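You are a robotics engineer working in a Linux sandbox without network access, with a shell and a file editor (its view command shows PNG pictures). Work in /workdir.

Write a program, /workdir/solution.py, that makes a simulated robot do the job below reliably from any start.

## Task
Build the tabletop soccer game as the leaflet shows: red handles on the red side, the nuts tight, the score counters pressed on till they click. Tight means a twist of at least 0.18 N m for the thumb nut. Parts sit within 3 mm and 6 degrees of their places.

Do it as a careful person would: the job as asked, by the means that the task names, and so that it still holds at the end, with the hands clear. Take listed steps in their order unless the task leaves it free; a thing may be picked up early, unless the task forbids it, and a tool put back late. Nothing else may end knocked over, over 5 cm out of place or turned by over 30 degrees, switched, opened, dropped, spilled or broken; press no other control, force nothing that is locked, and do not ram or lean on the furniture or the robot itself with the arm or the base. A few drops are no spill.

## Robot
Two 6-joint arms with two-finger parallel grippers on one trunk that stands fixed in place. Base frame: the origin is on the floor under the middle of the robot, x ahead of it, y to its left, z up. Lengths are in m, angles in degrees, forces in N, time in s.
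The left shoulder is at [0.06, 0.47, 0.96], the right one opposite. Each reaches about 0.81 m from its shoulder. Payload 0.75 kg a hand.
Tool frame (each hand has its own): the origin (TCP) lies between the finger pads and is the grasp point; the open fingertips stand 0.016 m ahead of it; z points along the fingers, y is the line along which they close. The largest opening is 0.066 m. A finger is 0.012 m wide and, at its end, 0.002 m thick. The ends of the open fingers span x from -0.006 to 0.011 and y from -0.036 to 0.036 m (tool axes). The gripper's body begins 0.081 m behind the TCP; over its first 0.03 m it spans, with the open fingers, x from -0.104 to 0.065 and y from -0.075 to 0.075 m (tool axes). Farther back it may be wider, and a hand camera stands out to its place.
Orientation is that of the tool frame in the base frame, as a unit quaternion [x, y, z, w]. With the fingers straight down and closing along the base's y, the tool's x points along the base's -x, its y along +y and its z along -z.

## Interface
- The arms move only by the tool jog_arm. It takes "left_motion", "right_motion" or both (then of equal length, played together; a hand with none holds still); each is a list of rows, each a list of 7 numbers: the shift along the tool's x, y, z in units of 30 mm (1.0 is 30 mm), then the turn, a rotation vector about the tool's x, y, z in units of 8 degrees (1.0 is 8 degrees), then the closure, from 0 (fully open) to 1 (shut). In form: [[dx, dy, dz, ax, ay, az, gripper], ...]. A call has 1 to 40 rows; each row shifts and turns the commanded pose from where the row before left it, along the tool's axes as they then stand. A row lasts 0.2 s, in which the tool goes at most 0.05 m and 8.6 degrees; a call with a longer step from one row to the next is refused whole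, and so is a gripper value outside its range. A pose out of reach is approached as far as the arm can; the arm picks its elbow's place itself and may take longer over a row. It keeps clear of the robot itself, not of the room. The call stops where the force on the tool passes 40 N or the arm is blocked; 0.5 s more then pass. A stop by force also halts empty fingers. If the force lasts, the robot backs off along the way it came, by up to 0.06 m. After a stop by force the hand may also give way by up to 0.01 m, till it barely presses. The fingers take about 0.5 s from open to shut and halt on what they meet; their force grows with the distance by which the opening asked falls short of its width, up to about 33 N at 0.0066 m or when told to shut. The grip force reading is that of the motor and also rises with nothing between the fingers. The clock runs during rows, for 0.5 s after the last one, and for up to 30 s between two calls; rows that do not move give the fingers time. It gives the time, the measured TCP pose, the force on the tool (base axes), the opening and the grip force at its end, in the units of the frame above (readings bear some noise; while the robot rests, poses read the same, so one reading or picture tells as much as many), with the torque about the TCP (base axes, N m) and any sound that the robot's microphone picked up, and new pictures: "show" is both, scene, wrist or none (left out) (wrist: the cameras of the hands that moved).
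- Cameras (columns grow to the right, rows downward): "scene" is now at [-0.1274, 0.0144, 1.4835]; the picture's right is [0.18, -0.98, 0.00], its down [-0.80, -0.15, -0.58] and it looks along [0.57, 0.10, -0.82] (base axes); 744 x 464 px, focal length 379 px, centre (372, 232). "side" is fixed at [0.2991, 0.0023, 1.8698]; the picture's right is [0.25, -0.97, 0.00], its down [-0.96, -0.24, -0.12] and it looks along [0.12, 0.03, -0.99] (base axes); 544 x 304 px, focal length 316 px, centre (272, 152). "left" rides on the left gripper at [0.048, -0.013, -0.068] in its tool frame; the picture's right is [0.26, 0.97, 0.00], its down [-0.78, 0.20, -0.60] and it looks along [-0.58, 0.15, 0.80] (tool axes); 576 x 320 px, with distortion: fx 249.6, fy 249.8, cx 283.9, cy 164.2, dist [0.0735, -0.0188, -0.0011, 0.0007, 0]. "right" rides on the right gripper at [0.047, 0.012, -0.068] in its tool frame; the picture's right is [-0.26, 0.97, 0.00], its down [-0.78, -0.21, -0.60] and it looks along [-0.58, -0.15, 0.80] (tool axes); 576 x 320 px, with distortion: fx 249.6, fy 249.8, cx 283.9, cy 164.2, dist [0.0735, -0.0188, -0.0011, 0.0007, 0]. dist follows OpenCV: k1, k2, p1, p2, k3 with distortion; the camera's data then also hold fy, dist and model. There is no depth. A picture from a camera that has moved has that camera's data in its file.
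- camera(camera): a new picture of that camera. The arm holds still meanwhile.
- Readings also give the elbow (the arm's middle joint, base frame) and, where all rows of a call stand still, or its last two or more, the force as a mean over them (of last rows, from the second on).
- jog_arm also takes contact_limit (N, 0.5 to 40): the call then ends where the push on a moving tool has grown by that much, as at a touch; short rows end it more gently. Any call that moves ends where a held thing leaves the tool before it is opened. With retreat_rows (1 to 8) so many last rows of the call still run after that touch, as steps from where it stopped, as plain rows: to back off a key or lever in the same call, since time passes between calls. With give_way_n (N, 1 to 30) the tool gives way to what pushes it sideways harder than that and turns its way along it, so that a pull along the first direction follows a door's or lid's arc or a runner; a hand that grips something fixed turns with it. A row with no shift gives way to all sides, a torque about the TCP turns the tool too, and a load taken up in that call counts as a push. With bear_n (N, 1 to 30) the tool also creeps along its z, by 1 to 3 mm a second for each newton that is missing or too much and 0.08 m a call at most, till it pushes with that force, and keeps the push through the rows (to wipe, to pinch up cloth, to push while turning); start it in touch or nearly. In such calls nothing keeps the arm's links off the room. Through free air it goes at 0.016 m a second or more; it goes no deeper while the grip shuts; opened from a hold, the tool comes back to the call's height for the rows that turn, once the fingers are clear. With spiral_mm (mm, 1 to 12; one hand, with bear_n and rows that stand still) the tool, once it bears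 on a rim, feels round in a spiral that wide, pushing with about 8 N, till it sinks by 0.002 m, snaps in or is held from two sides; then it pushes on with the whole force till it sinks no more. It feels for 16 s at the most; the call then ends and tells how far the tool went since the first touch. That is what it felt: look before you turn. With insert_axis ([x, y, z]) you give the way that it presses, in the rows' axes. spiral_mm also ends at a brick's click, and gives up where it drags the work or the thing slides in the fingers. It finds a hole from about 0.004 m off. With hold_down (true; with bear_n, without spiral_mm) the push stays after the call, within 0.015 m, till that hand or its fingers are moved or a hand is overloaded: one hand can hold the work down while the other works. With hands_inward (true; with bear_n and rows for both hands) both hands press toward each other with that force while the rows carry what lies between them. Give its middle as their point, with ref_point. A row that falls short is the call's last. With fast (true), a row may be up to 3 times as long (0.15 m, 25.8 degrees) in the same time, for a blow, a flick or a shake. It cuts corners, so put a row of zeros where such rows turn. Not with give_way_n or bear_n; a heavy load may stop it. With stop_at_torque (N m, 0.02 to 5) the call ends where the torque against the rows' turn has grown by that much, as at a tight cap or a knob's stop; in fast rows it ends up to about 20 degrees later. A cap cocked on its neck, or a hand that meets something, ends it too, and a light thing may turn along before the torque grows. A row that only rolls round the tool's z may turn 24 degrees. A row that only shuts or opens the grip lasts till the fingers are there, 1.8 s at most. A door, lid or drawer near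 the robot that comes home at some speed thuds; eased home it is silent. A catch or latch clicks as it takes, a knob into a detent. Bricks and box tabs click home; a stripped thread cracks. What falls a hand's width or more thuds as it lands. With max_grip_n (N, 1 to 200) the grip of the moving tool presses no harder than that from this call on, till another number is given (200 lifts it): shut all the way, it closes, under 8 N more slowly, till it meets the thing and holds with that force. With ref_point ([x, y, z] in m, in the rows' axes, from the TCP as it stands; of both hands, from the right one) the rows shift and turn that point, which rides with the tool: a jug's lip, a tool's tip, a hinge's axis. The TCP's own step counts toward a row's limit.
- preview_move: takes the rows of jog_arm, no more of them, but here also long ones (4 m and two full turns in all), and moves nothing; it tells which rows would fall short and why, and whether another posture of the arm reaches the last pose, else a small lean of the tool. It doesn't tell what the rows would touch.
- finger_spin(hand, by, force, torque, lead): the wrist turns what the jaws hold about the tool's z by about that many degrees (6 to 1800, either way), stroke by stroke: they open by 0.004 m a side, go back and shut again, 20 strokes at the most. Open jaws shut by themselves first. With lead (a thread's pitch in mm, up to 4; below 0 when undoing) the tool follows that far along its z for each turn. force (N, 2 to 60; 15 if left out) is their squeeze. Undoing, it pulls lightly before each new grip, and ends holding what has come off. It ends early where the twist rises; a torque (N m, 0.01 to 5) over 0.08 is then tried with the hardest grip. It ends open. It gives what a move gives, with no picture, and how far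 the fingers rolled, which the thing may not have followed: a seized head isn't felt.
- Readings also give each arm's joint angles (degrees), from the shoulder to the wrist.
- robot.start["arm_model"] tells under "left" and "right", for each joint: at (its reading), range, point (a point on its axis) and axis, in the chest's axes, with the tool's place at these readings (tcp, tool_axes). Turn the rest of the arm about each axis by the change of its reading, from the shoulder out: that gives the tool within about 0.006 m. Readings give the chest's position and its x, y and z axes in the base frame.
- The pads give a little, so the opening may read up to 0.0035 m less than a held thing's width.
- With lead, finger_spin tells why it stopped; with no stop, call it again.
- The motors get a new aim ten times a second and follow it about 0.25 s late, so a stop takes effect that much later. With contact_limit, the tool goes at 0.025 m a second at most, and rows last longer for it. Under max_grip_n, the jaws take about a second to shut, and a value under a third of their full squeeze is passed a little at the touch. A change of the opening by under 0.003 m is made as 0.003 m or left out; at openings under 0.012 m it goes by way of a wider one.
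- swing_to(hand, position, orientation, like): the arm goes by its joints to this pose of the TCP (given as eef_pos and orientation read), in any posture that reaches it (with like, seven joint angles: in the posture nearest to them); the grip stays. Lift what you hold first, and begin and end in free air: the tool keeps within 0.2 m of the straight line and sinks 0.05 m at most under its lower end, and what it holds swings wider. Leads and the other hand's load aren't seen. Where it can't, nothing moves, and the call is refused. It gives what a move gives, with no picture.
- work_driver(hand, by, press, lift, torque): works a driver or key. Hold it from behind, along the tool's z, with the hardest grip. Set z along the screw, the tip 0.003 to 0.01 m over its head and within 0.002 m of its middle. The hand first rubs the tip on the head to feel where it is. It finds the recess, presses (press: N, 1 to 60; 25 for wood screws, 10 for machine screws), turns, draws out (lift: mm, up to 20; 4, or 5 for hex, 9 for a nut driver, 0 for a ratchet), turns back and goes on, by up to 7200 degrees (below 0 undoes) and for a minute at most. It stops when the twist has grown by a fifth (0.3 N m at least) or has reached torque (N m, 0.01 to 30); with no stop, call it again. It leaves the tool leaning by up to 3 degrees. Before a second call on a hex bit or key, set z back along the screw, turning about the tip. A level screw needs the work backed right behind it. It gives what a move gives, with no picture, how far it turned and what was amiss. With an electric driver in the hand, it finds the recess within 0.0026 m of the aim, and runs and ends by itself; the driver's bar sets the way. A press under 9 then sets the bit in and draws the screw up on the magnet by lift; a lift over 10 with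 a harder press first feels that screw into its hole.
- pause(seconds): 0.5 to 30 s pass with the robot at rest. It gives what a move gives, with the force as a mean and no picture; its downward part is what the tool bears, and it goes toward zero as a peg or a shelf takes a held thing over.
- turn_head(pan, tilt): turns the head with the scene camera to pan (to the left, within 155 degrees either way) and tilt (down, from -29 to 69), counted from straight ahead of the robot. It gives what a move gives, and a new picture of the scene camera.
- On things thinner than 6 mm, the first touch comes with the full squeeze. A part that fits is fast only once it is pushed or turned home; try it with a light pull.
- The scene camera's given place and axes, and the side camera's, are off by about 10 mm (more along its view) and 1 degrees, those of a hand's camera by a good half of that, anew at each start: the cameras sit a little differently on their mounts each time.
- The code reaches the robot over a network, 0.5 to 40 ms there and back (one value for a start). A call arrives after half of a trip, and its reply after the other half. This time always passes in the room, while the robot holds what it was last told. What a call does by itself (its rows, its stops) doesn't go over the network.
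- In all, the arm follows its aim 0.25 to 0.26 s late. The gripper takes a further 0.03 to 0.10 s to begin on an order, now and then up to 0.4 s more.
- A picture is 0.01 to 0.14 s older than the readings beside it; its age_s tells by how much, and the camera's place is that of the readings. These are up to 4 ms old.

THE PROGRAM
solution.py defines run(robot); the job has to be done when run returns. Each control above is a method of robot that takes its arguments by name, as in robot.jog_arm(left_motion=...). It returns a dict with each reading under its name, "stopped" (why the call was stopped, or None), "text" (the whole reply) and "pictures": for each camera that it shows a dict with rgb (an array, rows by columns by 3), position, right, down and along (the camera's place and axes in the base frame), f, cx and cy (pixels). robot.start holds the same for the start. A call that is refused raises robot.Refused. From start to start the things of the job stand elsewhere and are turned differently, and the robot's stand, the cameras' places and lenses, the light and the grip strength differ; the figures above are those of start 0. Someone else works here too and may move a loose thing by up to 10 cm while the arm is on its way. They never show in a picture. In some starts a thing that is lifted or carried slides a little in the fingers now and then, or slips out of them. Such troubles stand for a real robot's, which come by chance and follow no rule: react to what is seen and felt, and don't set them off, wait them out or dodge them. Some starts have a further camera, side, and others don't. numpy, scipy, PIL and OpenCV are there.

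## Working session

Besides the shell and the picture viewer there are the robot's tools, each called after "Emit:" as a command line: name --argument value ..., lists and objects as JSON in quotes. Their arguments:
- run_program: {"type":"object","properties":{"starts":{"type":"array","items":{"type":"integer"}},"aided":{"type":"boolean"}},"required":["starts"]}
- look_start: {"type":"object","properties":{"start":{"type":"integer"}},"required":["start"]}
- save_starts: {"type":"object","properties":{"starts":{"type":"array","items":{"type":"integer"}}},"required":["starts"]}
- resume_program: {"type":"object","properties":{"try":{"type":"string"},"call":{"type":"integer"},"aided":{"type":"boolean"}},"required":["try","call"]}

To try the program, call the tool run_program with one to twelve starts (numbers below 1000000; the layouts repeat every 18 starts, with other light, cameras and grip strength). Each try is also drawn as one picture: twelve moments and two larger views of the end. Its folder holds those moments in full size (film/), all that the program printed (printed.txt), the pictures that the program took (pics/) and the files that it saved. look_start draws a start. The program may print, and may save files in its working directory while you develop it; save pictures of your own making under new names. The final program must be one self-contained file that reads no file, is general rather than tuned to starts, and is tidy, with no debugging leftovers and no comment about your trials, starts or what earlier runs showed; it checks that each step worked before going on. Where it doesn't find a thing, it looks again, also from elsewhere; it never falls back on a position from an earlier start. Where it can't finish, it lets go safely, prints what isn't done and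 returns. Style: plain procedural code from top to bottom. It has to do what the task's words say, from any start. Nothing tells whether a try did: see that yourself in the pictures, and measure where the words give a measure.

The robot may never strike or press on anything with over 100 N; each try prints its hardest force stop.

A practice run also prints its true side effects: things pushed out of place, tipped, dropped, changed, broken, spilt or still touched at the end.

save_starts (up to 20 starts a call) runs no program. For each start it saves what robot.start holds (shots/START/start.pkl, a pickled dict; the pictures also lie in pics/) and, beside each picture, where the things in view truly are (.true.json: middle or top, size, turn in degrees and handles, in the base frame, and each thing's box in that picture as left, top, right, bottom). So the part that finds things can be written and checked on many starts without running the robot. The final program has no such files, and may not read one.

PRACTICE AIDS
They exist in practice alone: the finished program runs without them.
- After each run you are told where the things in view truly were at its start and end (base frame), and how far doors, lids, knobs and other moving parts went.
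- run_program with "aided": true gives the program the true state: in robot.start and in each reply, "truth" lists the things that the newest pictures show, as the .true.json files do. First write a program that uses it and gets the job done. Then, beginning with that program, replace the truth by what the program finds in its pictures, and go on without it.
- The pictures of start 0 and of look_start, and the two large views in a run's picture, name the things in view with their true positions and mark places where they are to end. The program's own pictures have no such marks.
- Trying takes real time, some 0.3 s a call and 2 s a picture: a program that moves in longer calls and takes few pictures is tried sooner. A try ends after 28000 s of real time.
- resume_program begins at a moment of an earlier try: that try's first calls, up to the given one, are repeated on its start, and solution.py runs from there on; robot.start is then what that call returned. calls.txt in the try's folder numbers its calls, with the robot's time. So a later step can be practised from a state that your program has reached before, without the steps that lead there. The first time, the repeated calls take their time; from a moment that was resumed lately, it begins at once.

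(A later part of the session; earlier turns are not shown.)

```bash
cd /workdir; cat src/h_planning.py src/i_handling.py
```

```text
# ---------------------------------------------------------------- ways to hold the parts, and where they belong

X, Y, Z = np.eye(3)
HOP_COST = 2.5
NUT_WIDTH = 27 * MM
KEY_POINTS = dict(goal=[(6, 35, 58), (6, -35, 58), (35, 0, 60)], rod=[(0, 81, 0), (0, -81, 0), (0, 0, -5)], rail=[(125, 0, 6), (-125, 0, 6)],
                  nut=[(0, 0, 4), (0, 0, 15)], counter=[(0, 17, 5), (0, -17, 5), (0, 0, 20)])


def fan(centre, closing, approach, leans, width, depth, extra=0.0, fitting=np.inf, rolls=(0, 180)):
    """Grasps that close through `centre`, leaning about that line, with the tips `depth` mm past it.
    Each is the tool's pose, the width, a cost, and a further cost for fitting the part with it."""
    frame = pose(np.array(centre) * MM, np.c_[np.cross(closing, approach), closing, approach])
    tools = frame @ turn("y", np.array(leans))[:, None] @ turn("z", np.array(rolls)) @ shift(-2.5 * MM, 0, (depth - 16) * MM)
    return [(G, width * MM, extra, fitting) for G in tools.reshape(-1, 4, 4)]


def nut_grasp(lean):
    """The nut lies on the wrist's axis, and the fingertips' low corner stays over the rail."""
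    return shift(z=(9.5 + 7.5 * np.sin(np.abs(lean) * DEG)) * MM) @ pointing(0, lean) @ shift(z=-11 * MM)


def grasps_of(thing):
    kind, some, every = thing["kind"], range(-50, 51, 10), range(0, 360, 10)
    if kind == "goal":
        grasps = fan((19, 0, 60), X, -Z, some, 38, 9, fitting=0) + fan((19, 0, 68), Y, -Z, range(-30, 31, 10), 40, 1, 1)
        for s in (1, -1):
            grasps += fan((19, s * 33, 45), X, -s * Y, some, 38, 7, 0.5) + fan((19, s * 33, 12), X, Z, some, 38, 5, 1)
            grasps += fan((6, s * 35.5, 25), Y, X, some, 9, 6, 2.5)
    elif kind == "rod":
        middle = 0 if "striker" in thing["name"] else -29
        grasps = [g for R in turn("y", np.arange(-105, 106, 15))[:, :3, :3] for lean in range(-30, 31, 10)
                  for g in fan((0, middle - lean / 5, 0), R @ X, R @ -Z, [lean], 8, 4, fitting=0)]
    elif kind == "rail":
        grasps = [g for x in (0, 25, 50, 75) for g in fan((x, 0, 6), Y, -Z, some, 20, 3, (x / 100) ** 2)]
        grasps += fan((0, 3, 6), Z, -Y, some, 12, 3) + fan((125, 0, 6), Y, -Z, (15, 20, 25, 30), 20, 3.5, fitting=0, rolls=[180])
    elif kind == "nut":
        grasps = fan((0, 0, 9.5), Y, -Z, every, 27, 5) + fan((0, 0, 9.5), Y, -Z, every, 27, 1.5, 0.7)
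        grasps += fan((0, 0, 9.5), Y, -Z, (45, 50, 55, 125, 130, 135), 27, -1.5, 2.5)
        grasps += [(nut_grasp(lean), NUT_WIDTH, 0, (lean / 15) ** 2) for lean in range(-25, 26, 5)]
    else:
        grasps = fan((0, 0, 12), Y, -Z, every, 60, 3.5, 0.7) + fan((0, 0, 7), X, -Z, some, 16, 4, fitting=0)
        grasps += [g for y in (-25, 25) for g in fan((0, y, 14), Z, X, some, 28, 4, 2)]
    return [np.array(column) for column in zip(*grasps)]


def symmetries_of(thing):
    """The poses that leave the part looking the same."""
    turns = turn("z", np.arange(0, 360, dict(nut=15, rail=180, counter=180).get(thing["kind"], 360)))
    return np.vstack([turns, turns @ shift(z=12 * MM) @ turn("x", 180)]) if thing["kind"] == "rail" else turns


def seats_of(thing):
    """Where the leaflet puts such a part, in the box's frame."""
    kind, red = thing["kind"], thing["name"].startswith("red")
    if kind == "rail":
        return [shift(0, y, 68 * MM) for y in STUDS[:2, 1]]
    if kind == "nut":
        return [shift(x, y, 80 * MM) for x, y, _ in STUDS]
    if kind == "rod":
        return [turn("z", 0 if red else 180) @ shift((32 if "striker" in thing["name"] else -95) * MM, 0, 56 * MM)]
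    goal = turn("z", 180 if red else 0) @ shift(125 * MM, 0, 10 * MM)
    return [goal if kind == "goal" else goal @ shift(19 * MM, 0, 64 * MM)]


def free_seats(thing):
    taken = [other["seat"] for other in THINGS.values() if other["fitted"] and other["kind"] == thing["kind"]]
    return [seat for seat in seats_of(thing) if not any(np.allclose(seat, other) for other in taken)]


def seating(thing):
    """The free seat that the part is nearest to, and how far (mm) the part is from it: across, and above."""
    points, options = np.array(KEY_POINTS[thing["kind"]]) * MM, []
    for seat in free_seats(thing):
        for miss in (apply(thing["T"], points) - apply(THINGS["box"]["T"] @ seat @ symmetries_of(thing), points)) / MM:
            options.append((length(miss).max(), seat, length(miss[:, :2]).max(), miss[np.abs(miss[:, 2]).argmax(), 2]))
    return min(options, key=lambda option: option[0])[1:]


# ---------------------------------------------------------------- choosing a hand, a grasp and a place to set down

def awkwardness(hand, tools, width, maps):
    """For each tool pose the arm's strain there and above it, the hand's lean and the nearness of things; infinite if it can't be had."""
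    steep, cant = -tools[:, 2, 2], np.abs(tools[:, 2, 1])
    cost = np.full(len(tools), np.inf)
    k = (steep > 0.4) & (cant < 0.75)
    cost[k] = strain(hand, tools[k]) / 2 + 2 * (1 - steep[k]) + (cant[k] / 0.45) ** 2 + letdown_cost(tools[k])
    k = np.isfinite(cost)
    cost[k] += np.minimum(strain(hand, raised(tools[k], 0.04)), 4) / 2
    cost[k] += np.interp(gap(maps[2], tools[k], BODY_POINTS), [-0.005, 0.003, 0.015], [100, 2, 0])
    k = cost < 20
    fingers = fingers_at(min(width + 0.008, OPEN))
    cost[k] += np.interp(gap(maps[0], tools[k], fingers), [-0.012, -0.003, 0.001], [12, 4, 0])
    cost[k] += ramp(gap(maps[1], tools[k], fingers), 0, -0.003)
    return np.where(cost < 20, cost, np.inf)


def grasp_costs(hand, thing, poses, maps):
    """For each pose of the part and each grasp: the cost, and the part's equivalent pose at which it is least."""
    grasps, widths, _, _ = grasps_of(thing)
    variants = poses[:, None] @ symmetries_of(thing)
    cost = np.zeros(variants.shape[:2] + widths.shape)
    for width in np.unique(widths):
        for first in range(0, len(poses), 10):
            tools = variants[first:first + 10, :, None] @ grasps[widths == width]
            cost[first:first + 10, :, widths == width] = awkwardness(hand, tools.reshape(-1, 4, 4), width, maps).reshape(tools.shape[:3])
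    return cost.min(1), cost.argmin(1), variants


def rest_places(thing, maps, box_way=None, scatter=0.15):
    """Level spots with room for the part, off the box's way: the poses to let go at, those it comes to rest in, and their costs.
    With little scatter they are drawn from where both hands reach, with much from anywhere."""
    kind, box, level = thing["kind"], THINGS["box"]["T"], np.eye(4)
    turns = dict(goal=[level, turn("x", 86), turn("x", -86)], rod=[turn("y", 90), turn("y", -90)], rail=[level],
                 nut=[level, turn("y", 90)], counter=[level, turn("y", 90)])[kind]
    spots = apply(box, np.mgrid[-20:21, -20:21, :1].reshape(3, -1).T * 0.027) * [1, 1, 0]
    spots = spots[(np.abs(spots[:, 0] - STATE["front"] - 0.19) < 0.16) & (np.abs(spots[:, 1] - box[1, 3]) < 0.4)]
    if box_way is not None:
        spots = spots[distance_from_box(box_way, spots).min(0) > 0.06]
    lowest, neighbours = -widened(-heights_of(others(thing)), 2), widened(heights_of(loose(thing)), 20)
    yaws = turn("z", yaw_of(box) + np.arange(0, 30 if kind == "nut" else 360, 30))
    places, random = [], np.random.default_rng(len(STATE["letdowns"]))
    for rank, rest in enumerate(resting(thing["model"], turns)):
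        rest = shift(*-apply(rest, thing["middle"])[:2]) @ rest
        size = np.abs(apply(rest, thing["corners"])).max(0) * [1, 1, 0]
        footprint = np.mgrid[-1:1:(size[0] // 0.006 + 2) * 1j, -1:1:(size[1] // 0.006 + 2) * 1j, :1].reshape(3, -1).T * size
        frames = (pose(spots)[:, None] @ yaws).reshape(-1, 4, 4)
        top = -gap(maps[1], frames, footprint)
        good = top - lowest[cells_of(apply(frames, 0.4 * footprint))].min(1) < 2 * MM
        good &= apply(frames, footprint)[..., 0].min(1) > STATE["front"] + 0.01
        good &= (top < TABLE + 11 * MM) | ((np.abs(top - TABLE - 80 * MM) < MM) & (kind in ("nut", "counter")) & (rank == 0))
        frames, top = frames[good], top[good]
        cost = 0.5 * (top - lowest[cells_of(apply(frames, footprint))].min(1) > 3 * MM) + 0.5 * (rank > 0)
        cost += 0.7 * (-gap(neighbours, frames, footprint) > top + 3 * MM)
        appeal = np.abs(frames[:, 1, 3]) + frames[:, 0, 3] - 2 * top + random.exponential(scatter, len(top))
        for k in np.argsort(appeal)[:(25 if kind == "nut" else 90) // (1 + (rank > 0))]:
            T = raised(frames[k], top[k]) @ rest
            places.append((T, T, cost[k]))
            if kind == "rail":
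                places.append((raised(T, 9 * MM) @ turn("x", 45), T, cost[k] + 1))
    return places


def seat_places(thing, maps):
    """The free seats, as places. A rod may also go in with its players raised, at the cost of turning it down afterwards."""
    places = [(THINGS["box"]["T"] @ seat, None, 0.0) for seat in free_seats(thing)]
    for spin in (-90, -60, -30, 30, 60, 90) if thing["kind"] == "rod" else ():
        T = places[0][0] @ turn("y", spin)
        if gap(maps[0], raised(T, 0.03)[None], thing["corners"])[0] > 0:
            places.append((T, None, HOP_COST + abs(spin) / 20))
    return places


def plan_hop(thing, with_rests=True, box_way=None):
    """The first hop on the easiest way to a free seat, or else off the box's way: its cost to the end, hand, grasp,
    and the part's pose before and after; also the least cost of taking the part in any way."""
    maps, (grasps, widths, extra, fitting) = obstacles(thing), grasps_of(thing)
    start = raised(thing["T"], np.clip(-gap(heights_of(fixtures()), thing["T"][None], thing["corners"])[0], 0, 2.5 * MM))
    first = {hand: grasp_costs(hand, thing, start[None], maps) for hand in HANDS}
    places = seat_places(thing, maps) if box_way is None else rest_places(thing, maps, box_way)
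    seats = len(places)
    if not seats:
        raise RuntimeError("there is no room for it")
    for scatter, good_enough in ((0, HOP_COST + 0.5), (0.15, 4.5 * HOP_COST), (20, np.inf)):
        if scatter:
            places += rest_places(thing, maps, scatter=scatter)
        ends, costs = np.array([end[0] for end in places]), np.array([end[2] for end in places])
        setting = {hand: grasp_costs(hand, thing, ends, maps) for hand in HANDS}
        for hand in HANDS if box_way is None else ():
            setting[hand][0][:seats] += fitting
        after = [next((j for j, other in enumerate(places) if other[0] is end[1]), 0) for end in places]
        to_go = np.where(np.arange(len(places)) < seats, costs, np.inf)
        for _ in range(4):
            onward = {hand: setting[hand][0] + to_go[:, None] + extra for hand in HANDS}
            again = np.min([(setting[hand][0] + onward[hand].min(0)).min(1) for hand in HANDS], 0)[after]
            to_go[seats:] = (again + HOP_COST + costs)[seats:]
        total = {hand: first[hand][0][0] + onward[hand] for hand in HANDS}
        hand = min(HANDS, key=lambda hand: total[hand].min())
        k, g = np.unravel_index(total[hand].argmin(), total[hand].shape)
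        if total[hand][k, g] < good_enough or not with_rests:
            break
    (_, spin_before, before), (_, spin_after, later) = first[hand], setting[hand]
    return dict(cost=total[hand][k, g], hand=hand, grasp=grasps[g], width=widths[g], before=before[0, spin_before[0, g]],
                after=later[k, spin_after[k, g]], last=k < seats, taking=min(cost.min() for cost, _, _ in first.values()))


# ---------------------------------------------------------------- picking up and setting down

PADS = np.array([2.5, 0, 12]) * MM
SHOVE = 0.03
SNUG = 0.055  # a part this wide leaves the open fingers little play


def headroom(tool, width, least, snug=False):
    """The tool's pose drawn back along the fingers, at least so far, till they are clear of everything.
    Round a snug part they go straight up instead, since the arm strays least that way."""
    tools = pose(np.arange(least, 0.16, 2 * MM)[:, None] * (UP if snug else -tool[:3, 2])) @ tool
    return tools[np.r_[gap(obstacles()[1], tools[:-1], fingers_at(width)) > 0.008, True].argmax()]


def lower(hand, above, tool, past=0.0):
    """Feels straight down to the tool's pose, or so far past it. If the arm strays or stops short, it aims off and tries again."""
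    stray = np.zeros(3)
    for _ in range(3):
        settle(hand, pose(-stray) @ above, 1)
        feel(hand, tool[2, 3] - past, give=2, step=2)
        miss = (tool_pose(hand) - tool)[:3, 3]
        print("  lower", (miss / MM).round(1))  # DEV
        if length(miss[:2]) < 2.5 * MM and miss[2] < 4.5 * MM:
            break
        stray[:2] += 0.7 * miss[:2]


def finger_room(thing, tool, width):
    """The opening at which the fingers pass the part and its neighbours best."""
    heights = obstacles(thing)[1]
    openings = np.minimum(width + np.array([0.02, 0.016, 0.012, 0.008]), OPEN)
    return max(openings, key=lambda opened: min(round(gap(heights, tool[None], fingers_at(opened))[0], 3), 0))


def shut_on(hand, width):
    set_opening(hand, 0)
    if abs(opening(hand) - width + 0.001) > 0.003:
        raise RuntimeError("the fingers haven't closed on it")


def take_hold(thing, hop):
    """Looks once more from close above the part, and shuts the fingers on it."""
    hand, grasp, width = hop["hand"], hop["grasp"], hop["width"]
    if not np.isfinite(hop["cost"]):
        raise RuntimeError("no grasp reaches it")
    park(other_hand(hand))
    set_opening(hand, OPEN)
    travel(hand, headroom(hop["before"] @ grasp, OPEN, 0.025))
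    view = wrist_view(hand)
    T, score = way_round(view, thing, *measure(view, thing, hop["before"], doubt(thing, hop["before"], 2), blockers(others(thing))))
    turned = length(nudge_between(hop["before"], T)[3:])
    print("  hover", round(score, 2), nudge_between(hop["before"], T).round(1))  # DEV
    keep(view, "hover " + thing["name"], [(thing, T)])  # DEV
    if score < least_score(thing) - 0.1 * (turned < 8) or turned > 60:
        thing["checked"] = False
        raise RuntimeError("it isn't where it was")
    thing["T"], tool = T, T @ grasp
    opened = finger_room(thing, tool, width)
    set_opening(hand, opened)
    if width > SNUG:
        lower(hand, headroom(tool, opened, 0.012, snug=True), tool)
    else:
        settle(hand, headroom(tool, opened, 0.012), 1)
        glide(hand, tool, 4 * MM, free=False)
    print("  down", nudge_between(tool, tool_pose(hand)).round(1), STATE["reply"][hand + "_ft_force"])  # DEV
    if (tool_pose(hand) - tool)[2, 3] > 4.5 * MM:
        raise RuntimeError("the fingers don't get down beside it")
    ARMS[hand]["grip"] = inverse(tool_pose(hand)) @ T
    ARMS[hand]["grip"][1, 3] = inverse(grasp)[1, 3]
    shut_on(hand, width)
    print("  shut", opening(hand), STATE["reply"][hand + "_ft_force"])  # DEV
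    ARMS[hand].update({"holds": thing, "may carry": False})
    thing["T"] = None


def lift(hand):
    glide(hand, raised(tool_pose(hand), 0.025), 6 * MM)


def pick_up(thing, hop):
    take_hold(thing, hop)
    ARMS[hop["hand"]]["may carry"] = True
    lift(hop["hand"])


def hover_for(thing, tools, width):
    """Brings the hand that does it best over the easiest of these poses. Gives the hand and that pose."""
    maps = obstacles(thing)
    costs = {hand: awkwardness(hand, tools, width, maps) for hand in HANDS}
    hand = min(HANDS, key=lambda hand: costs[hand].min())
    if not np.isfinite(costs[hand].min()):
        raise RuntimeError("no hand reaches it")
    park(other_hand(hand))
    travel(hand, raised(tools[costs[hand].argmin()], 0.025))
    return hand, tools[costs[hand].argmin()]


def best_shove(thing):
    """The short push from the side after which the part is easiest to take:
    its direction, the pose from which the shut fingertips give it, and what that and taking the part cost."""
    maps, with_it = obstacles(thing), obstacles()
    corners, ways = apply(thing["T"], thing["corners"]), apply(turn("z", np.arange(0, 360, 30)), X)
    ends = pose(SHOVE * ways) @ thing["T"]
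    taking = np.min([grasp_costs(hand, thing, raised(ends, 2 * MM), maps)[0].min(1) for hand in HANDS], 0).clip(0, 20)
    tracks = corners + SHOVE * np.linspace(0.4, 1, 4)[:, None, None, None] * ways[:, None]
    blocked = (maps[0][cells_of(tracks)] > corners[:, 2].min() + 6 * MM).mean((0, 2))
    off_table = tracks[..., 0].min((0, 2)) < STATE["front"] + 0.01
    spots = middle_of(thing) + ways * (((corners - middle_of(thing)) @ ways.T).min(0)[:, None] - 9 * MM)
    spots[:, 2] = np.maximum(maps[0][cells_of(spots)], corners[:, 2].min()) + 5 * MM
    heading, tilt, roll = (g.ravel() for g in np.meshgrid(range(0, 360, 30), range(0, 51, 10), range(0, 360, 90)))
    tools = pose(spots)[:, None] @ pointing(heading, tilt, roll) @ shift(-2.5 * MM, 0, -16 * MM)
    effort = np.min([awkwardness(hand, tools.reshape(-1, 4, 4), 0, with_it).reshape(tools.shape[:2])
                     + strain(hand, pose(SHOVE * ways)[:, None] @ tools) for hand in HANDS], 0)
    cost = taking + 40 * blocked + 100 * off_table + effort.min(1) / 2 + (spots[:, 2] > corners[:, 2].max() - 3 * MM) * 100
    k = cost.argmin()
    return ways[k], tools[k, effort[k].argmin()], cost[k]


def shove(thing, way, tool):
    """Pushes a part that the fingers can't get round a little way along its support."""
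    hand, tool = hover_for(thing, tool[None], 0)
    set_opening(hand, 0.004)
    settle(hand, raised(tool, 0.015), 1)
    glide(hand, tool, 4 * MM, free=False)
    glide(hand, pose((SHOVE + 5 * MM) * way) @ tool, 4 * MM, free=False)
    thing.update(T=pose(SHOVE * way) @ thing["T"], checked=False)
    lift(hand)


def look_in_hand(hand, view):
    """Measures how the part sits between the fingers."""
    arm, thing = ARMS[hand], ARMS[hand]["holds"]
    expected = view["tool"] @ arm["grip"]
    spread = np.kron(np.eye(2), view["tool"][:3, :3])
    spread[:3, 3:] = np.cross(view["tool"][:3, :3].T, expected[:3, 3] - apply(view["tool"], PADS)).T * DEG / MM
    T, score = measure(view, thing, expected, spread * [2, 0.5, 2, 1, 3, 0.8], blockers(fixtures()))
    print("  in hand", round(score, 2), nudge_between(arm["grip"], inverse(view["tool"]) @ T).round(1), end="")  # DEV
    keep(view, "hand " + thing["name"], [(thing, T)])  # DEV
    if score < least_score(thing) - 0.2 or opening(hand) < 0.003:
        return False
    arm["grip"] = inverse(view["tool"]) @ T
    return True


def tool_for(hand, T):
    """The tool's pose that puts the held part at T."""
    return T @ inverse(ARMS[hand]["grip"])


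def let_go(hand, T):
    """Opens the fingers a little, so that the part stays at T, and draws them up."""
    arm, thing = ARMS[hand], ARMS[hand]["holds"]
    relax(hand)
    width = opening(hand)
    opened = finger_room(thing, tool_pose(hand), width)
    arm["holds"], thing["T"] = None, T
    if thing["kind"] in FACES:
        thing["facing"] = 0.15 * T[:3, FACES[thing["kind"]][0]]
    set_opening(hand, opened)
    glide(hand, headroom(tool_pose(hand), opened, 0.02, snug=width > SNUG), 6 * MM)


def set_down(hand, T):
    """Sets the part down at a resting place."""
    travel(hand, tool_for(hand, raised(T, 0.015)))
    look_in_hand(hand, wrist_view(hand))
    lower(hand, tool_for(hand, raised(T, 5 * MM)), tool_for(hand, T), past=4 * MM)
    print("  set down")  # DEV
    let_go(hand, T)


def put_aside(hand):
    """Sets the held part down wherever that is easiest."""
    thing, maps = ARMS[hand]["holds"], obstacles()
    poses = (np.array([end[1] for end in rest_places(thing, maps)])[:, None] @ symmetries_of(thing)).reshape(-1, 4, 4)
    cost = awkwardness(hand, tool_for(hand, poses), opening(hand), maps) + 3 * length(poses[:, :3, 3] - tool_pose(hand)[:3, 3])
    if np.isfinite(cost.min()):
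        return set_down(hand, poses[cost.argmin()])
    feel(hand, TABLE, give=3, step=3)
    let_go(hand, held_pose(hand))


def free_hand(hand):
    """After a mishap: sets down what the hand still holds, or notes where it may have fallen, and draws the hand clear."""
    arm, thing = ARMS[hand], ARMS[hand]["holds"]
    regain_aim(hand)
    if thing is not None:
        thing["checked"] = False
        set_opening(hand, 0)
        if opening(hand) > 0.003 and arm["may carry"]:
            arm["may carry"] = False
            return put_aside(hand)
        T = held_pose(hand)
        arm["holds"], thing["T"] = None, raised(T, -max(gap(heights_of(others()), T[None], thing["corners"])[0], 0))
    relax(hand)
    set_opening(hand, opening(hand) + 0.01)
    glide(hand, headroom(tool_pose(hand), OPEN, 0), 6 * MM)
```

```bash
cd /workdir; cat src/ii_box.py src/k_job.py
```

```text
# ---------------------------------------------------------------- bringing the box within reach

HANDLE_ENDS = np.array([[x, y, 0] for x in (-95, 95) for y in (-154, 154)]) * MM


def stud_distances(boxes):
    """For each hand, pose of the box and stud: how far the stud is from the shoulder."""
    return np.array([length((apply(boxes, STUDS) - shoulder(hand))[..., :2]) for hand in HANDS])


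def unhandiness(boxes):
    """How far each pose of the box is from lying across the robot's front, on the table,
    with every stud in easy reach and with room for the rods' handles."""
    cost = np.interp(stud_distances(boxes).min(0).max(-1), [0.54, 0.63, 0.83], [0, 3.6, 30])
    cost += 4 * ramp(STATE["front"] - apply(boxes, BOX_RIM)[..., 0].min(-1), TABLE_RIM, 0.04) ** 2
    cost += 3 * ramp(apply(boxes, HANDLE_ENDS)[..., 0].min(-1) - DECK_EDGE[0], 0.023, -0.007) ** 2
    return cost + 2 * np.abs(boxes[..., 1, 3]) + 2 * np.abs(boxes[..., 0, 0])


def riders():
    """The parts that lie on the box without being fitted yet, each with its pose in the box's frame."""
    box = THINGS["box"]["T"]
    return {part["name"]: inverse(box) @ part["T"] for part in loose() if distance_from_box(box, middle_of(part)) == 0}


def box_ways(around):
    """Ways (stacks of poses) to places where the box lies handier, clear of the things around, each with its cost."""
    box = THINGS["box"]
    room = cv2.distanceTransform((heights_of(around) < TABLE + MM).astype(np.uint8), cv2.DIST_L2, 5) * CELL

    def crowding(poses, overhang):
        rim = apply(poses, BOX_RIM)
        edges = np.minimum(rim[..., 0] - STATE["front"] + overhang, STATE["front"] + 0.42 - rim[..., 0])
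        return np.square(ramp(np.minimum(room[cells_of(rim)], edges + 0.02), 0.02, 0)).max(-1)

    start, at_present = np.r_[box["T"][:2, 3], yaw_of(box["T"])], unhandiness(box["T"])
    ends = np.array([[x, y, start[2] + wrapped(across + skew - start[2])]
                     for x in np.arange(max(STATE["front"] + 0.08, DECK_EDGE[0] + 0.183), STATE["front"] + 0.25, 0.005)
                     for y in np.arange(-0.05, 0.25, 0.01) for across in (-90, 90) for skew in (-16, -8, 0, 8, 16)])
    poses = shift(ends[:, 0], ends[:, 1], TABLE) @ turn("z", ends[:, 2])
    cost = unhandiness(poses) + 8 * crowding(poses, 0) + 2 * length(ends[:, :2] - start[:2]) + np.abs(ends[:, 2] - start[2]) / 200
    u = np.linspace(0, 1, 31)[:, None]
    bends = np.mgrid[-0.06:0.061:0.015, -0.06:0.061:0.015, :1].reshape(3, -1).T
    ways = []
    for k in np.argsort(cost)[:min(24, np.sum(cost < at_present - 0.5))]:
        shares = np.stack([np.c_[u ** p, u ** q, u ** r] for p, q, r in ((1, 1, 1), (2, 1, 1), (3, 3, 1), (1, 3, 1), (1, 1, 2))])
        tracks = (start + shares * (ends[k] - start))[:, None] + np.sin(np.pi * u) * bends[:, None]
        tracks = tracks.reshape(-1, len(u), 3)
        poses = shift(tracks[..., 0], tracks[..., 1], TABLE) @ turn("z", tracks[..., 2])
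        left, right = stud_distances(poses).max(2)
        stretch = np.maximum(left, right[:, ::-1]).min(1)
        effort = 20 * crowding(poses, 0.04).mean(1) + 3 * length(np.diff(tracks[..., :2], axis=1)).sum(1) + 2 * ramp(stretch, 0.64, 0.74)
        if cost[k] + effort.min() < at_present + 1.5:
            ways.append((cost[k] + effort.min(), poses[effort.argmin()]))
    return ways


def in_way(parts, way):
    """The parts that the box would come close to."""
    distances = [distance_from_box(way, apply(part["T"], part["corners"])).min(1) for part in parts]
    return [part for part, distance in zip(parts, distances) if distance.min() < min(18 * MM, distance[0] - 3 * MM)]


def box_holds(way):
    """Each hand's tool poses as far along the way as the arms can go, and how awkward that is.
    A hand holds a stud of its own, which can turn between the fingers, or, once the rails are on, the rail beside it."""
    railed, yaws = THINGS["rail 1"]["fitted"], yaw_of(way)[:, None]
    spots, wide, tools, costs = apply(way, STUDS * [0.64 if railed else 1, 1, 1]), obstacles(THINGS["box"])[2], {}, {}
    for hand in HANDS:
        outward = spots - shoulder(hand)
        heading = np.arctan2(outward[..., 1], outward[..., 0]) / DEG
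        heading = yaws + 180 * np.round((heading - yaws)[0] / 180) if railed else heading
        tools[hand] = pose(spots) @ pointing(heading, np.arange(0, 46, 5.0)[:, None, None]) @ shift(-2.5 * MM, 0, -11 * MM)
        cost = strain(hand, tools[hand]) + np.linspace(0, 0.5, 10)[:, None, None]
        cost += 5 * ramp(gap(wide, tools[hand].reshape(-1, 4, 4), BODY_POINTS), 0.015, 0).reshape(cost.shape)
        costs[hand] = np.maximum.accumulate(cost, 1)
    apart = np.minimum.accumulate(spots[:, :, None, 1] - spots[:, None, :, 1]) > 0.08
    total = costs["left"].min(0)[:, :, None] + costs["right"].min(0)[:, None, :] + np.linspace(15, 0, len(way))[:, None, None]
    total = np.where(apart, total + 50 * (0.3 - length(STUDS[:, None] - STUDS)), np.inf)
    last, *chosen = np.unravel_index(total.argmin(), total.shape)
    return total.min(), {hand: tools[hand][costs[hand][:, last, k].argmin(), :last + 1, k] for hand, k in zip(HANDS, chosen)}


def drag_box(way, holds):
    """Takes the box with both hands and slides it along the way. The shoulders' swing is soft, so its command is made to lead."""
    box = THINGS["box"]
    for hand in HANDS:
        set_opening(hand, 0.036)
        travel(hand, raised(holds[hand][0], 0.03))
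    for hand in HANDS:
        T, score = measure(wrist_view(hand), box, box["T"], np.diag([3, 3, 1.5, 0.4, 0.4, 1]), blockers(others(box)))
        moved = (apply(T, STUDS) - apply(box["T"], STUDS))[length(apply(box["T"], STUDS) - holds[hand][0, :3, 3]).argmin()]
        print("  stud", hand, round(score, 2), moved / MM)  # DEV
        if score < least_score(box) - 0.15 or length(moved) > 0.008:
            raise RuntimeError("the box isn't where it was")
        settle(hand, pose(moved) @ holds[hand][0], 1.5)
    for hand in HANDS:
        set_opening(hand, 0)
    lead, riding = {hand: np.zeros(6) for hand in HANDS}, riders()
    for k in [*range(1, len(holds["left"])), -1, -1]:
        if min(opening(hand) for hand in HANDS) < 0.002:
            break
        wanted = {hand: joints_for(hand, holds[hand][k]) for hand in HANDS}
        follow({hand: [wanted[hand] + lead[hand]] for hand in HANDS}, rest=False, free=False)
        for hand in HANDS:
            lead[hand][0] = np.clip(0.8 * (lead[hand] + wanted[hand] - read_joints(hand))[0], -6, 6)
        place(box, way[:len(holds["left"])][k])
        box["checked"] = False
        for name, T in riding.items():
            THINGS[name].update(T=box["T"] @ T, checked=False)
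    for hand in HANDS:
        relax(hand)
    for hand in HANDS:
        set_opening(hand, 0.036)
    for hand in HANDS:
        park(hand)


def set_aside(part, way):
    """Takes a part out of the box's way."""
    part["asides"] += 1
    if locate(part):
        hop = plan_hop(part, with_rests=False, box_way=way)
        print("aside", part["name"], hop["hand"], round(hop["cost"], 1), tiltof(hop["before"] @ hop["grasp"]), tiltof(hop["after"] @ hop["grasp"]), "w%d" % (hop["width"] / MM), show(hop["after"]))  # DEV
        pick_up(part, hop)
        set_down(hop["hand"], hop["after"])


def bring_box():
    """One step toward having the box where the hands can turn a nut on every stud. True if it is there."""
    box = THINGS["box"]
    if not locate(box):
        raise RuntimeError("the box isn't to be seen")
    place(box, levelled(box["T"]))
    around = [thing for thing in others(box) if not thing["fitted"] and thing["name"] not in riders()]
    small = [part for part in around if part["kind"] in ("nut", "counter") and part["asides"] < 2]
    ways = box_ways(around) + box_ways([thing for thing in around if not any(thing is part for part in small)])
    options = [(cost + 0.7 * len(in_way(small, way)), way, *box_holds(way)) for cost, way in ways]
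    options = [option for option in options if np.isfinite(option[2])]
    if not options:
        return True
    _, way, _, holds = min(options, key=lambda option: option[0] + 0.3 * option[2])
    print("drag to", show(way[-1]), len(holds["left"]), "reach %.3f" % stud_distances(way[-1]).min(0).max(), [p["name"] for p in in_way(small, way)])  # DEV
    if in_way(small, way):
        set_aside(in_way(small, way)[0], way)
    else:
        for hand in HANDS:
            park(hand)
        drag_box(way, holds)
    return False


# ---------------------------------------------------------------- the job

STEPS = [("red goal", "blue goal"), ("red keeper rod", "blue keeper rod"), ("red striker rod", "blue striker rod"),
         ("rail 1", "rail 2"), ("nut 1", "nut 2", "nut 3", "nut 4"), ("red counter", "blue counter")]
SEATED = dict(goal=(2.4, 2.4), rod=(2.4, 6), rail=(3.5, 8), nut=(3, 3), counter=(6, 6))  # mm across and above, as seen


def persist(title, step, *arguments, times=14):
    """Repeats a step until it says that it is done, freeing the hands after each mishap. False if it never does."""
    STATE["letdowns"], mishap = [], False
    for _ in range(times):
        try:
            for hand in HANDS if mishap else ():
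                free_hand(hand)
            mishap = False
            if step(*arguments):
                return True
        except RuntimeError as trouble:
            print("%s: %s" % (title, trouble))
            STATE["letdowns"] += [arm.pop("bound for") for arm in ARMS.values() if "bound for" in arm]
            mishap = True
    return False


def get_bearings():
    """Finds the table and the box, calibrates the hands on it, and sees roughly where everything else is."""
    for hand in HANDS:
        park(hand)
    call("turn_head", pan=5, tilt=50)
    view = scene_view()
    find_table(view)
    survey(view, [THINGS["box"]])
    if THINGS["box"]["T"] is None or not calibrate():
        return False
    view = scene_view()
    correct_head_camera(view)
    find_table(view)
    survey(view, list(THINGS.values())[1:])
    return True


def take_stock():
    """Takes a close look at every part, so that the box is not dragged into one."""
    parts = [THINGS[name] for names in STEPS for name in names]
    for part in parts:
        if part["T"] is not None and not part["checked"]:
            look_for(part)
    for part in parts:
        if not part["checked"]:
            locate(part)
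    return True


def place_box():
    """Brings the box within reach, and notes how far it may creep off before that is done again."""
    persist("box", bring_box)
    STATE["tolerable"] = 0 if THINGS["box"]["T"] is None else unhandiness(THINGS["box"]["T"]) + 0.7
    checkpoint("box")  # DEV


def move(part):
    """Picks the part up and fits it, or sets it down where it can be taken the right way."""
    hop = plan_hop(part)
    print("plan", part["name"], hop["hand"], round(hop["cost"], 1), round(hop["taking"], 1), tiltof(hop["before"] @ hop["grasp"]), tiltof(hop["after"] @ hop["grasp"]), "w%d" % (hop["width"] / MM), show(hop["after"]), hop["last"])  # DEV
    if hop["taking"] > 8 and part["kind"] != "rod":
        way, tool, cost = best_shove(part)
        print("  shove", way, cost)  # DEV
        if cost < min(hop["taking"] - 4, 30):
            return shove(part, way, tool)
    pick_up(part, hop)
    part["idles"] = False
    if hop["last"]:
        FITTERS[part["kind"]](hop["hand"], inverse(THINGS["box"]["T"]) @ hop["after"])
    else:
        set_down(hop["hand"], hop["after"])
    part["started"] = hop["last"]


def adjust_rod(rod):
    """The rod lies in its slots, but off the middle or with its players raised."""
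    hop = plan_hop(rod, with_rests=False)
    print("plan adjust", rod["name"], hop["hand"], round(hop["cost"], 1), tiltof(hop["before"] @ hop["grasp"]), tiltof(hop["after"] @ hop["grasp"]), show(hop["after"]))  # DEV
    take_hold(rod, hop)
    centre_rod(hop["hand"], inverse(THINGS["box"]["T"]) @ hop["after"])


def advance(part):
    """Looks at the part and takes it one stage further. True once it is seen in its place, and is fast if it has to be."""
    box, kind = THINGS["box"], part["kind"]
    if not locate(part):
        raise RuntimeError("it isn't to be seen")
    if not box["checked"] and not locate(box):
        raise RuntimeError("the box isn't to be seen")
    seat, across, above = seating(part)
    print("seating %s: across %.1f above %.1f" % (part["name"], across, above))  # DEV
    if across < SEATED[kind][0] and -6 < above < SEATED[kind][1] and (part["fast"] or kind not in ("nut", "counter")):
        part.update(fitted=True, seat=seat, T=box["T"] @ seat)
        return True
    part["fast"] = False
    place(box, levelled(box["T"]))
    try:
        if kind != "rail" and unhandiness(box["T"]) > STATE["tolerable"]:
            place_box()
        elif kind == "nut" and across < 9 and -6 < above < (4.5 if part.get("idles") else 12):
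            screw_down(part, seat)
        elif kind == "rod" and (across < 22 and above < 8 or THINGS["rail 1"]["fitted"]):
            adjust_rod(part)
        elif kind == "rail" and across < 9 and 15 < above < 26 and abs(part["T"][2, 0]) > 0.04 and part.pop("started", False):
            drop_rail_end(part, seat)
        elif kind == "counter" and across < 4 and above < 5 and part.pop("started", False):
            press_on(part)
        else:
            move(part)
    finally:
        box["checked"] = False
    return False


def assemble():
    """Fits the parts in the leaflet's order; within a step, the one that is easiest to take comes first.
    The rods are free to slide, so they are looked at once more in the end."""
    for names in STEPS + [(name,) for name in STEPS[1] + STEPS[2]]:
        for name in names:
            if THINGS[name]["fitted"]:
                THINGS[name].update(fitted=False, checked=False)
        while parts := [THINGS[name] for name in names if not THINGS[name]["fitted"]]:
            choice = len(parts) > 1 and THINGS["box"]["T"] is not None
            part = min(parts, key=lambda part: plan_hop(part)["cost"] if choice and part["T"] is not None else np.inf)
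            if not persist(part["name"], advance, part):
                return
            checkpoint(part["name"].replace(" ", "_"))  # DEV


def clear_hands():
    for hand in HANDS:
        free_hand(hand)
        park(hand)
    return True


def run(robot):
    robot = Spy(robot)  # DEV
    wake(robot)
    list_things()
    if persist("bearings", get_bearings, times=4):
        checkpoint("cal")  # DEV
        persist("parts", take_stock, times=3)
        checkpoint("stock")  # DEV
        place_box()
        assemble()
    persist("hands", clear_hands, times=4)
    undone = [name for names in STEPS for name in names if not THINGS[name]["fitted"]]
    print("Not fitted: " + ", ".join(undone) if undone else "The game is built.")
```

```bash
cd /workdir; cat src/j_fitting.py probe2.py
```

```text
# ---------------------------------------------------------------- fitting parts

ENTRY = dict(goal=58 * MM, rod=16 * MM, rail=21 * MM, nut=9 * MM, counter=7 * MM)  # height over the seat at the first touch
RAIL_HOLE = np.array([125, 0, 0]) * MM
TIGHT, WRIST_FRICTION = 0.18, 0.04  # N m


def past_part(hand, view):
    """The view with a blank where the held part is."""
    arm, mask = ARMS[hand], np.zeros(view["hidden"].shape, np.uint8)
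    for corners in arm["holds"]["model"]["corners"]:
        shade(view, mask, apply(inverse(arm["mount"]) @ arm["grip"], corners), 1)
    return dict(view, hidden=view["hidden"] | (cv2.dilate(mask, np.ones((7, 7))) > 0), layers={0: view["layers"][0]})


def sight_box(view, mm):
    """Measures the box, which may be `mm` off, in a picture from close above it."""
    box = THINGS["box"]
    T, score = measure(view, box, box["T"], np.diag([mm, mm, 0.5 * mm, 0.15 * mm, 0.15 * mm, 0.3 * mm]), blockers(others(box)))
    print("  box", round(score, 2), nudge_between(box["T"], T).round(1))  # DEV
    keep(view, "box", [(box, T)])  # DEV
    if score < least_score(box) - 0.15:
        box["checked"] = False
        raise RuntimeError("the box isn't where it was")
    place(box, T)
    return T


def sight(hand, seat, mm):
    """Measures the held part and the box in one picture. Gives the pose of the seat."""
    thing, view = ARMS[hand]["holds"], wrist_view(hand)
    if not look_in_hand(hand, view):
        raise RuntimeError("it has slipped in the fingers")
    view = past_part(hand, view)
    T = sight_box(view, mm)
    if thing["kind"] == "counter":
        goal = THINGS[thing["name"].replace("counter", "goal")]
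        G, score = measure(view, goal, goal["T"], np.diag([1, 1, 0.5, 0.2, 0.2, 0.5]) * mm / 2, blockers(fixtures(goal)))
        print("  goal", round(score, 2), nudge_between(goal["T"], G).round(1))  # DEV
        goal.update(T=G, seat=inverse(T) @ G)
        T = G @ inverse(seats_of(goal)[0])
    return T @ seat


def line_up(hand, seat):
    """Holds the part over its seat and measures both. Gives the pose of the seat."""
    entry = ENTRY[ARMS[hand]["holds"]["kind"]]
    travel(hand, tool_for(hand, raised(THINGS["box"]["T"] @ seat, entry + 0.045)))
    glide(hand, tool_for(hand, raised(sight(hand, seat, 3), entry + 0.02)))
    return sight(hand, seat, 1.5)


def enter(hand, seat, depth, play, lead=np.zeros(3), sounding=False):
    """Lowers the part's point `lead` by `depth` mm into its seat, where it has so many mm of play along and across the box.
    Where it stands up on the rim, it is tried again beside the spots that failed. Gives the pose of the seat.
    A picture may be some mm off along its line of sight. With `sounding`, touches on the rim show by how much: two, if it is much."""
    T, entry, axes = line_up(hand, seat), ENTRY[ARMS[hand]["holds"]["kind"]], THINGS["box"]["T"][:3, :3]
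    ray = (tool_for(hand, T) @ ARMS[hand]["mount"] - T)[:3, 3] @ axes
    spots = np.mgrid[-4:4.1:0.25, -4:4.1:0.25, :1].reshape(3, -1).T
    spot = 3.5 * sounding * np.cross(UP, ray) / length(ray[:2])
    landings, bias, stray, leeway = [], np.zeros(3), np.zeros(3), 3 * sounding
    for _ in range(20):
        rim = tool_for(hand, pose(axes @ (spot + bias - stray) * MM) @ raised(T, entry))
        settle(hand, raised(rim, (3 + leeway) * MM), 0.8)
        feel(hand, rim[2, 3] - (depth + 2 + 2 * (sounding and not landings)) * MM, first=4)
        stray[:2] += 0.3 * ((apply(held_pose(hand), lead) - apply(T, lead)) @ axes / MM - spot - bias)[:2]
        T = sight(hand, seat, 1)
        landings.append((apply(held_pose(hand), lead) - apply(raised(T, entry), lead)) @ axes / MM)
        if sounding:
            *lower, highest = sorted(landed[2] for landed in landings)
            bias = ray / ray[2] * np.clip(highest, -1.5, min(max([0.8] + lower) + 0.7, 6))
            leeway = np.clip(highest - bias[2], 0, 3)
        landed = landings[-1] - bias
        print("  try", spot[:2].round(1), "landed", landed.round(1), "bias", bias.round(1), nudge_between(T, held_pose(hand))[3:].round(1))  # DEV
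        if -landed[2] > depth - 1.5 * (not sounding and length(landed[:2] / play) < 0.7):
            return T
        hope = np.exp(-length(spots) / 0.6)
        for landed in landings - bias:
            hope *= 1 + (9 if -landed[2] > depth else -0.85) * np.exp(-0.5 * np.square((spots - landed)[:, :2] / play).sum(1))
        spot = spots[cv2.GaussianBlur(hope.reshape(33, 33), (0, 0), 2.5).argmax()]
        relax(hand)
        glide(hand, raised(tool_pose(hand), (3 - min(landed[2], 0)) * MM))
    raise RuntimeError("it doesn't go in")


def push_home(hand, T):
    """Lowers a part that has entered its seat as far as it goes, and lets go of it."""
    left = feel(hand, tool_for(hand, T)[2, 3] - 5 * MM, give=3.5, step=3)
    print("  home", round(left - 5, 1), nudge_between(T, held_pose(hand)).round(1))  # DEV
    let_go(hand, T)


def fit_goal(hand, seat):
    push_home(hand, enter(hand, seat, 4.5, (0.45, 0.9)))


def centre_rod(hand, seat):
    """Slides and turns the gripped rod in its slots till its players stand in the middle, and lets go of it."""
    for _ in range(5):
        T = sight(hand, seat, 1.5)
        miss = nudge_between(raised(T, 1.5 * MM), held_pose(hand))
        print("  centre", miss.round(1))  # DEV
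        if length(miss[:2]) < 1.2 and miss[2] < 2.5 and length(miss[3:]) < 6:
            break
        glide(hand, tool_for(hand, raised(T, 1.5 * MM)), 4 * MM, free=False)
    let_go(hand, T)


def fit_rod(hand, seat):
    enter(hand, seat, 7, (2, 9))
    centre_rod(hand, seat)


def fit_rail(hand, seat):
    """The hole between the fingers goes over its stud first. Then the far end is lowered."""
    def tipped(lift):
        return pose(RAIL_HOLE) @ turn("y", lift / 250 / DEG) @ pose(-RAIL_HOLE)

    T = enter(hand, seat @ tipped(12), 4.5, (0.8, 0.8), RAIL_HOLE) @ inverse(tipped(12))
    drift = (apply(held_pose(hand), RAIL_HOLE) - apply(T, RAIL_HOLE)) * [0.5, 0.5, 0]
    glide(hand, tool_for(hand, pose(drift) @ raised(T, ENTRY["rail"] - 7 * MM) @ tipped(-1)), free=False)
    push_home(hand, sight(hand, seat, 1))


def drop_rail_end(rail, seat):
    """One end of the rail lies on top of its stud. The fingers close on it there, which centres it, and let it drop."""
    box = THINGS["box"]
    high = max(apply(rail["T"], [RAIL_HOLE, -RAIL_HOLE]), key=lambda hole: hole[2])
    end = np.sign(apply(inverse(box["T"]), high)[0]) * RAIL_HOLE / MM + (0, 0, 27)
    grasps = np.array([G for G, *_ in fan(end, Y, -Z, range(-30, 31, 10), 20, 3)])
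    hand, tool = hover_for(rail, box["T"] @ seat @ grasps, 0.02)
    set_opening(hand, 0.044)
    tool = inverse(box["T"]) @ tool
    tool = sight_box(wrist_view(hand), 2) @ tool
    settle(hand, tool)
    set_opening(hand, 0)
    set_opening(hand, 0.034)
    rail.update(T=box["T"] @ seat, checked=False)
    lift(hand)


def stroke_for(hand, T, grasp):
    """The tool's poses along the longest clockwise turn that the arm can give a nut that stands at T."""
    tools = pose(T[:3, 3]) @ turn("z", np.arange(360, -360, -3.9)) @ grasp
    bounds = np.flatnonzero(np.diff(np.r_[0, strain(hand, tools) < 0.85, 0])).reshape(-1, 2)
    first, last = max(bounds, key=lambda pair: pair[1] - pair[0], default=(0, 0))
    spare = max(last - first - 80, 0) // 2
    return tools[first + spare:last - spare][:80]


def twist(hand):
    """The clockwise torque that the wrist gives, less its own friction."""
    return -np.dot(STATE["reply"][hand + "_wrist_torque"], read_pose(hand)[:3, 2]) - WRIST_FRICTION


def give_stroke(hand, tools):
    """Turns the gripped nut, bearing lightly on it, until the twist rises. The first steps are short, and go on
    while the nut resists. Gives the twist that it has borne twice in those steps."""
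    relax(hand)
    path = joints_for(hand, raised(tools, -1.2 * MM)) - joints_for(hand, tools[0]) + read_joints(hand)
    twists, borne = [], 0.0
    for k in range(1, min(9, len(path))):
        follow({hand: path[k:k + 1]}, rest=False, free=False)
        twists.append(twist(hand))
        borne = sorted([0.0] + twists)[-2]
        if borne > 1.5 * TIGHT or (k > 2 and max(twists[-3:]) < TIGHT / 2):
            break
    for q in path[len(twists) + 2:][::-4][::-1] if borne < TIGHT else ():
        follow({hand: [q]}, rest=False, free=False)
        twists.append(twist(hand))
        if twists[-1] - min(twists[-3:]) > 0.1 or length((arm_pose(hand, q) - read_pose(hand))[:2, 3]) > 4.5 * MM:
            break
    print("    stroke", len(tools), "borne %.2f" % borne, *(np.array(twists) * 100).round().astype(int), "|", opening(hand), nudge_between(arm_pose(hand, ARMS[hand]["planned"]), read_pose(hand)).round(1))  # DEV
    relax(hand)
    return borne


def fit_nut(hand, seat):
    """Sets the nut on its stud, with the camera facing the box, and gives it a first turn."""
    box, nut = THINGS["box"], ARMS[hand]["holds"]
    tools = stroke_for(hand, box["T"] @ seat, inverse(ARMS[hand]["grip"]))
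    if len(tools):
        starts = tools[:max(len(tools) - 16, 1)]
        facing = starts[:, :3, 0] @ box["T"][:3, :3] @ seat[:3, 3] / length(seat[:2, 3])
        tools = tools[np.argmax(facing - 2 * np.minimum(strain(hand, raised(starts, 0.05)), 2)):]
        seat = seat @ turn("z", yaw_of(tools[0] @ ARMS[hand]["grip"]) - yaw_of(box["T"] @ seat))
    enter(hand, seat, 1.8, (0.6, 0.6), sounding=True)
    relax(hand)
    T = held_pose(hand)
    ARMS[hand]["holds"] = None
    nut.update(T=T, facing=0.2 * UP)
    tools = pose(T[:3, 3]) @ turn("z", -3.9 * np.arange(len(tools))) @ pose(-T[:3, 3]) @ tool_pose(hand)
    tools = tools[np.logical_and.accumulate(np.isfinite(strain(hand, tools)))]
    if len(tools):
        give_stroke(hand, tools)
    set_opening(hand, 0.038)
    lift(hand)


def screw_down(nut, seat):
    """Runs the nut down its stud stroke by stroke, until it has borne more twist than is asked for in two grips running."""
    options = [(hand, lean, len(stroke_for(hand, nut["T"], nut_grasp(lean)))) for hand in HANDS for lean in range(0, 31, 5)]
    hand, lean, steps = max(options, key=lambda option: min(option[2], 60) - 0.7 * option[1] - 100 * (option[2] < 14)
                            - length(middle_of(nut) - shoulder(option[0])))
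    if steps < 8:
        raise RuntimeError("its stud is out of reach")
    park(other_hand(hand))
    set_opening(hand, 0.038)
    travel(hand, raised(stroke_for(hand, nut["T"], nut_grasp(lean))[0], 0.025))
    turned, heights, twists = 0, [], [0, 0, 0]
    while not nut["fast"] and len(heights) < 45:
        view = wrist_view(hand)
        T, score = measure(view, nut, nut["T"], np.diag([2, 2, 1, 1, 1, 0.01]), (), (1, 2))
        keep(view, "spin", [(nut, T)])  # DEV
        print("  nut", hand, lean, round(score, 2), show(T))  # DEV
        nut["T"], tools = T, stroke_for(hand, T, nut_grasp(lean))
        if score < least_score(nut) - 0.25 or len(tools) < 6:
            raise RuntimeError("it isn't where it was")
        heights.append((T - THINGS["box"]["T"] @ seat)[2, 3] / MM)
        if turned > 1200 and heights[-1] > max(2.5, heights[1] - turned / 900 + 0.5):
            nut["idles"] = True
            raise RuntimeError("it doesn't take the thread")
        settle(hand, tools[0], 1.2)
        shut_on(hand, NUT_WIDTH)
        twists.append(give_stroke(hand, tools))
        nut["fast"] = min(twists[-2:]) > 1.15 * TIGHT or min(twists[-4:]) > TIGHT
        set_opening(hand, 0.038)
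        reached = length(joints_for(hand, tools) - read_joints(hand)).argmin()
        turned += 3.9 * reached
        if not nut["fast"]:
            way_back = np.vstack([tool_pose(hand)[None], tools[:reached + 1:4][::-1]])
            follow({hand: joints_for(hand, raised(way_back, 10 * MM))}, rest=False, free=False)
    lift(hand)


def press(hand, counter, step):
    """Pushes down on the counter, harder and harder, until it is heard to click."""
    start = tool_pose(hand)
    ARMS[hand]["planned"] = read_joints(hand)
    try:
        for down in np.arange(step, 40, step):
            if "snap" not in STATE["heard"] and STATE["reply"][hand + "_ft_force"][2] < 36:
                follow({hand: [joints_for(hand, raised(start, -down * MM))]}, rest=False, free=False)
                print("    press", down, STATE["reply"][hand + "_ft_force"], ((tool_pose(hand) - start)[:3, 3] / MM).round(1))  # DEV
    except RuntimeError:
        regain_aim(hand)
    counter["fast"] = "snap" in STATE["heard"]


def fit_counter(hand, seat):
    STATE["heard"] = ""
    T = enter(hand, seat, 2.2, (0.6, 0.6), sounding=True)
    press(hand, ARMS[hand]["holds"], 2)
    let_go(hand, T)


def press_on(counter):
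    """Presses a counter that stands on its pegs home from above, with the fingertips astride its beads."""
    hand, tool = hover_for(counter, counter["T"] @ np.array([G for G, *_ in fan((0, 0, 26.5), X, -Z, range(-20, 21, 5), 0, 0)]), 0)
    set_opening(hand, 0.006)
    settle(hand, raised(tool, 4 * MM))
    STATE["heard"] = ""
    press(hand, counter, 4)
    relax(hand)
    lift(hand)


FITTERS = dict(goal=fit_goal, rod=fit_rod, rail=fit_rail, nut=fit_nut, counter=fit_counter)


# ======== development harness
import pickle,os,time,glob,traceback
np.set_printoptions(precision=2,suppress=True,linewidth=200)
CAP=[5600]
class Spy:
    def __init__(s,robot):
        import sys; sys.stdout=open('log.txt','a',buffering=1); s.r=robot; s.start=robot.start; s.Refused=robot.Refused; s.n=0; s.truth={}
    def __getattr__(s,name):
        def f(**k):
            r=getattr(s.r,name)(**k); s.n+=1
            e=extra(r)
            if r.get('clock',0)>CAP[0]: raise TimeoutError('dev cap')
            for t in r.get('truth',[]):
                c=np.array(t.get('centre',t.get('top',[0,0,0]))); L=s.truth.setdefault(t['name'],[])
                held=any(a['holds'] and length(c-np.array(r[h+'_eef_pos']))<0.16 and t['name'].split()[-1][:3] in a['holds']['name'] for h,a in ARMS.items())
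                if L and not held and min(length(c-p) for p in L)>0.004: print('   TRUE',s.n,t['name'],c,t.get('yaw'),t.get('tilt'),'moved %.0f'%(1000*min(length(c-p) for p in L)))
                if not held and (not L or min(length(c-p) for p in L)>0.004): L.append(c)
            if name not in('jog_arm','camera','swing_to','turn_head') or r.get('stopped') or any(w in ' '.join(e).lower() for w in ('sound','heard','click','thud','spiral','left the','short')) or 'bear_n' in k:
                print('   [%d %s]'%(s.n,name),[l[:110] for l in e if not l.startswith('stops so far')])
            return r
        return f
def extra(r): return [l for l in r['text'].split('\n') if l and not l.startswith(('left','right','chest','head','clock','It is shown'))]
def strip(): return {n:{k:t[k] for k in t if k in('T','fitted','seat','checked','fast','misses','started','facing','asides','idles')} for n,t in THINGS.items()}
def checkpoint(tag):
    n=STATE['robot'].n
    pickle.dump(({h:dict(a,holds=a['holds'] and a['holds']['name']) for h,a in ARMS.items()},{k:v for k,v in STATE.items() if k not in('robot','reply')},strip(),n),open('ck_%s.pkl'%tag,'wb')); open('ck.txt','a').write('%s %s\n'%(tag,mark(STATE['reply'])))
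    print('== checkpoint',tag,'call',n,'clock',STATE['reply'].get('clock'),'cpu %.0f'%time.process_time())
def restore(robot,path):
    a,s,t,n=pickle.load(open(path,'rb')); list_things(); STATE.clear(); STATE.update(heard='',letdowns=[],tolerable=99); STATE.update(s,robot=robot,reply=robot.start); robot.n=n
    for k in t: THINGS[k].update(t[k])
    for h in a: ARMS[h]=dict(a[h],holds=a[h]['holds'] and THINGS[a[h]['holds']])
KEEP=[0]
def keep(view,tag,items=()):
    KEEP[0]+=1; print(' v%d'%KEEP[0],end='' if tag.startswith('hand') else '\n')
    pickle.dump((dict(view,layers={},hidden=np.packbits(view['hidden']),rgb=cv2.imencode('.jpg',view['rgb'].astype(np.uint8),[1,97])[1]),[(t['name'],T) for t,T in items],strip()),open('view_%03d_%s.pkl'%(KEEP[0],tag.replace(' ','_')),'wb'))
def show(T): return '(%.1f %.1f %.1f yaw %.1f tilt %.1f)'%(*T[:3,3]*1000,yaw_of(T),np.degrees(np.arccos(np.clip(T[2,2],-1,1))))
def tiltof(T): return round(np.degrees(np.arccos(min(1,-T[2,2]))))
def load(f):
    v,items,st=pickle.load(open(f,'rb'))
    if v['rgb'].ndim<3: v['rgb']=cv2.imdecode(v['rgb'],1); v['hidden']=np.unpackbits(v['hidden'])[:v['rgb'][...,0].size].reshape(v['rgb'].shape[:2])>0
    v['rgb']=v['rgb'].astype(np.float32); return v,items,st
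def mark(r): return ('%.3f %.3f '%(r['left_eef_pos'][0],r['right_eef_pos'][1]))+'%.3f'%r['left_eef_pos'][2]
```

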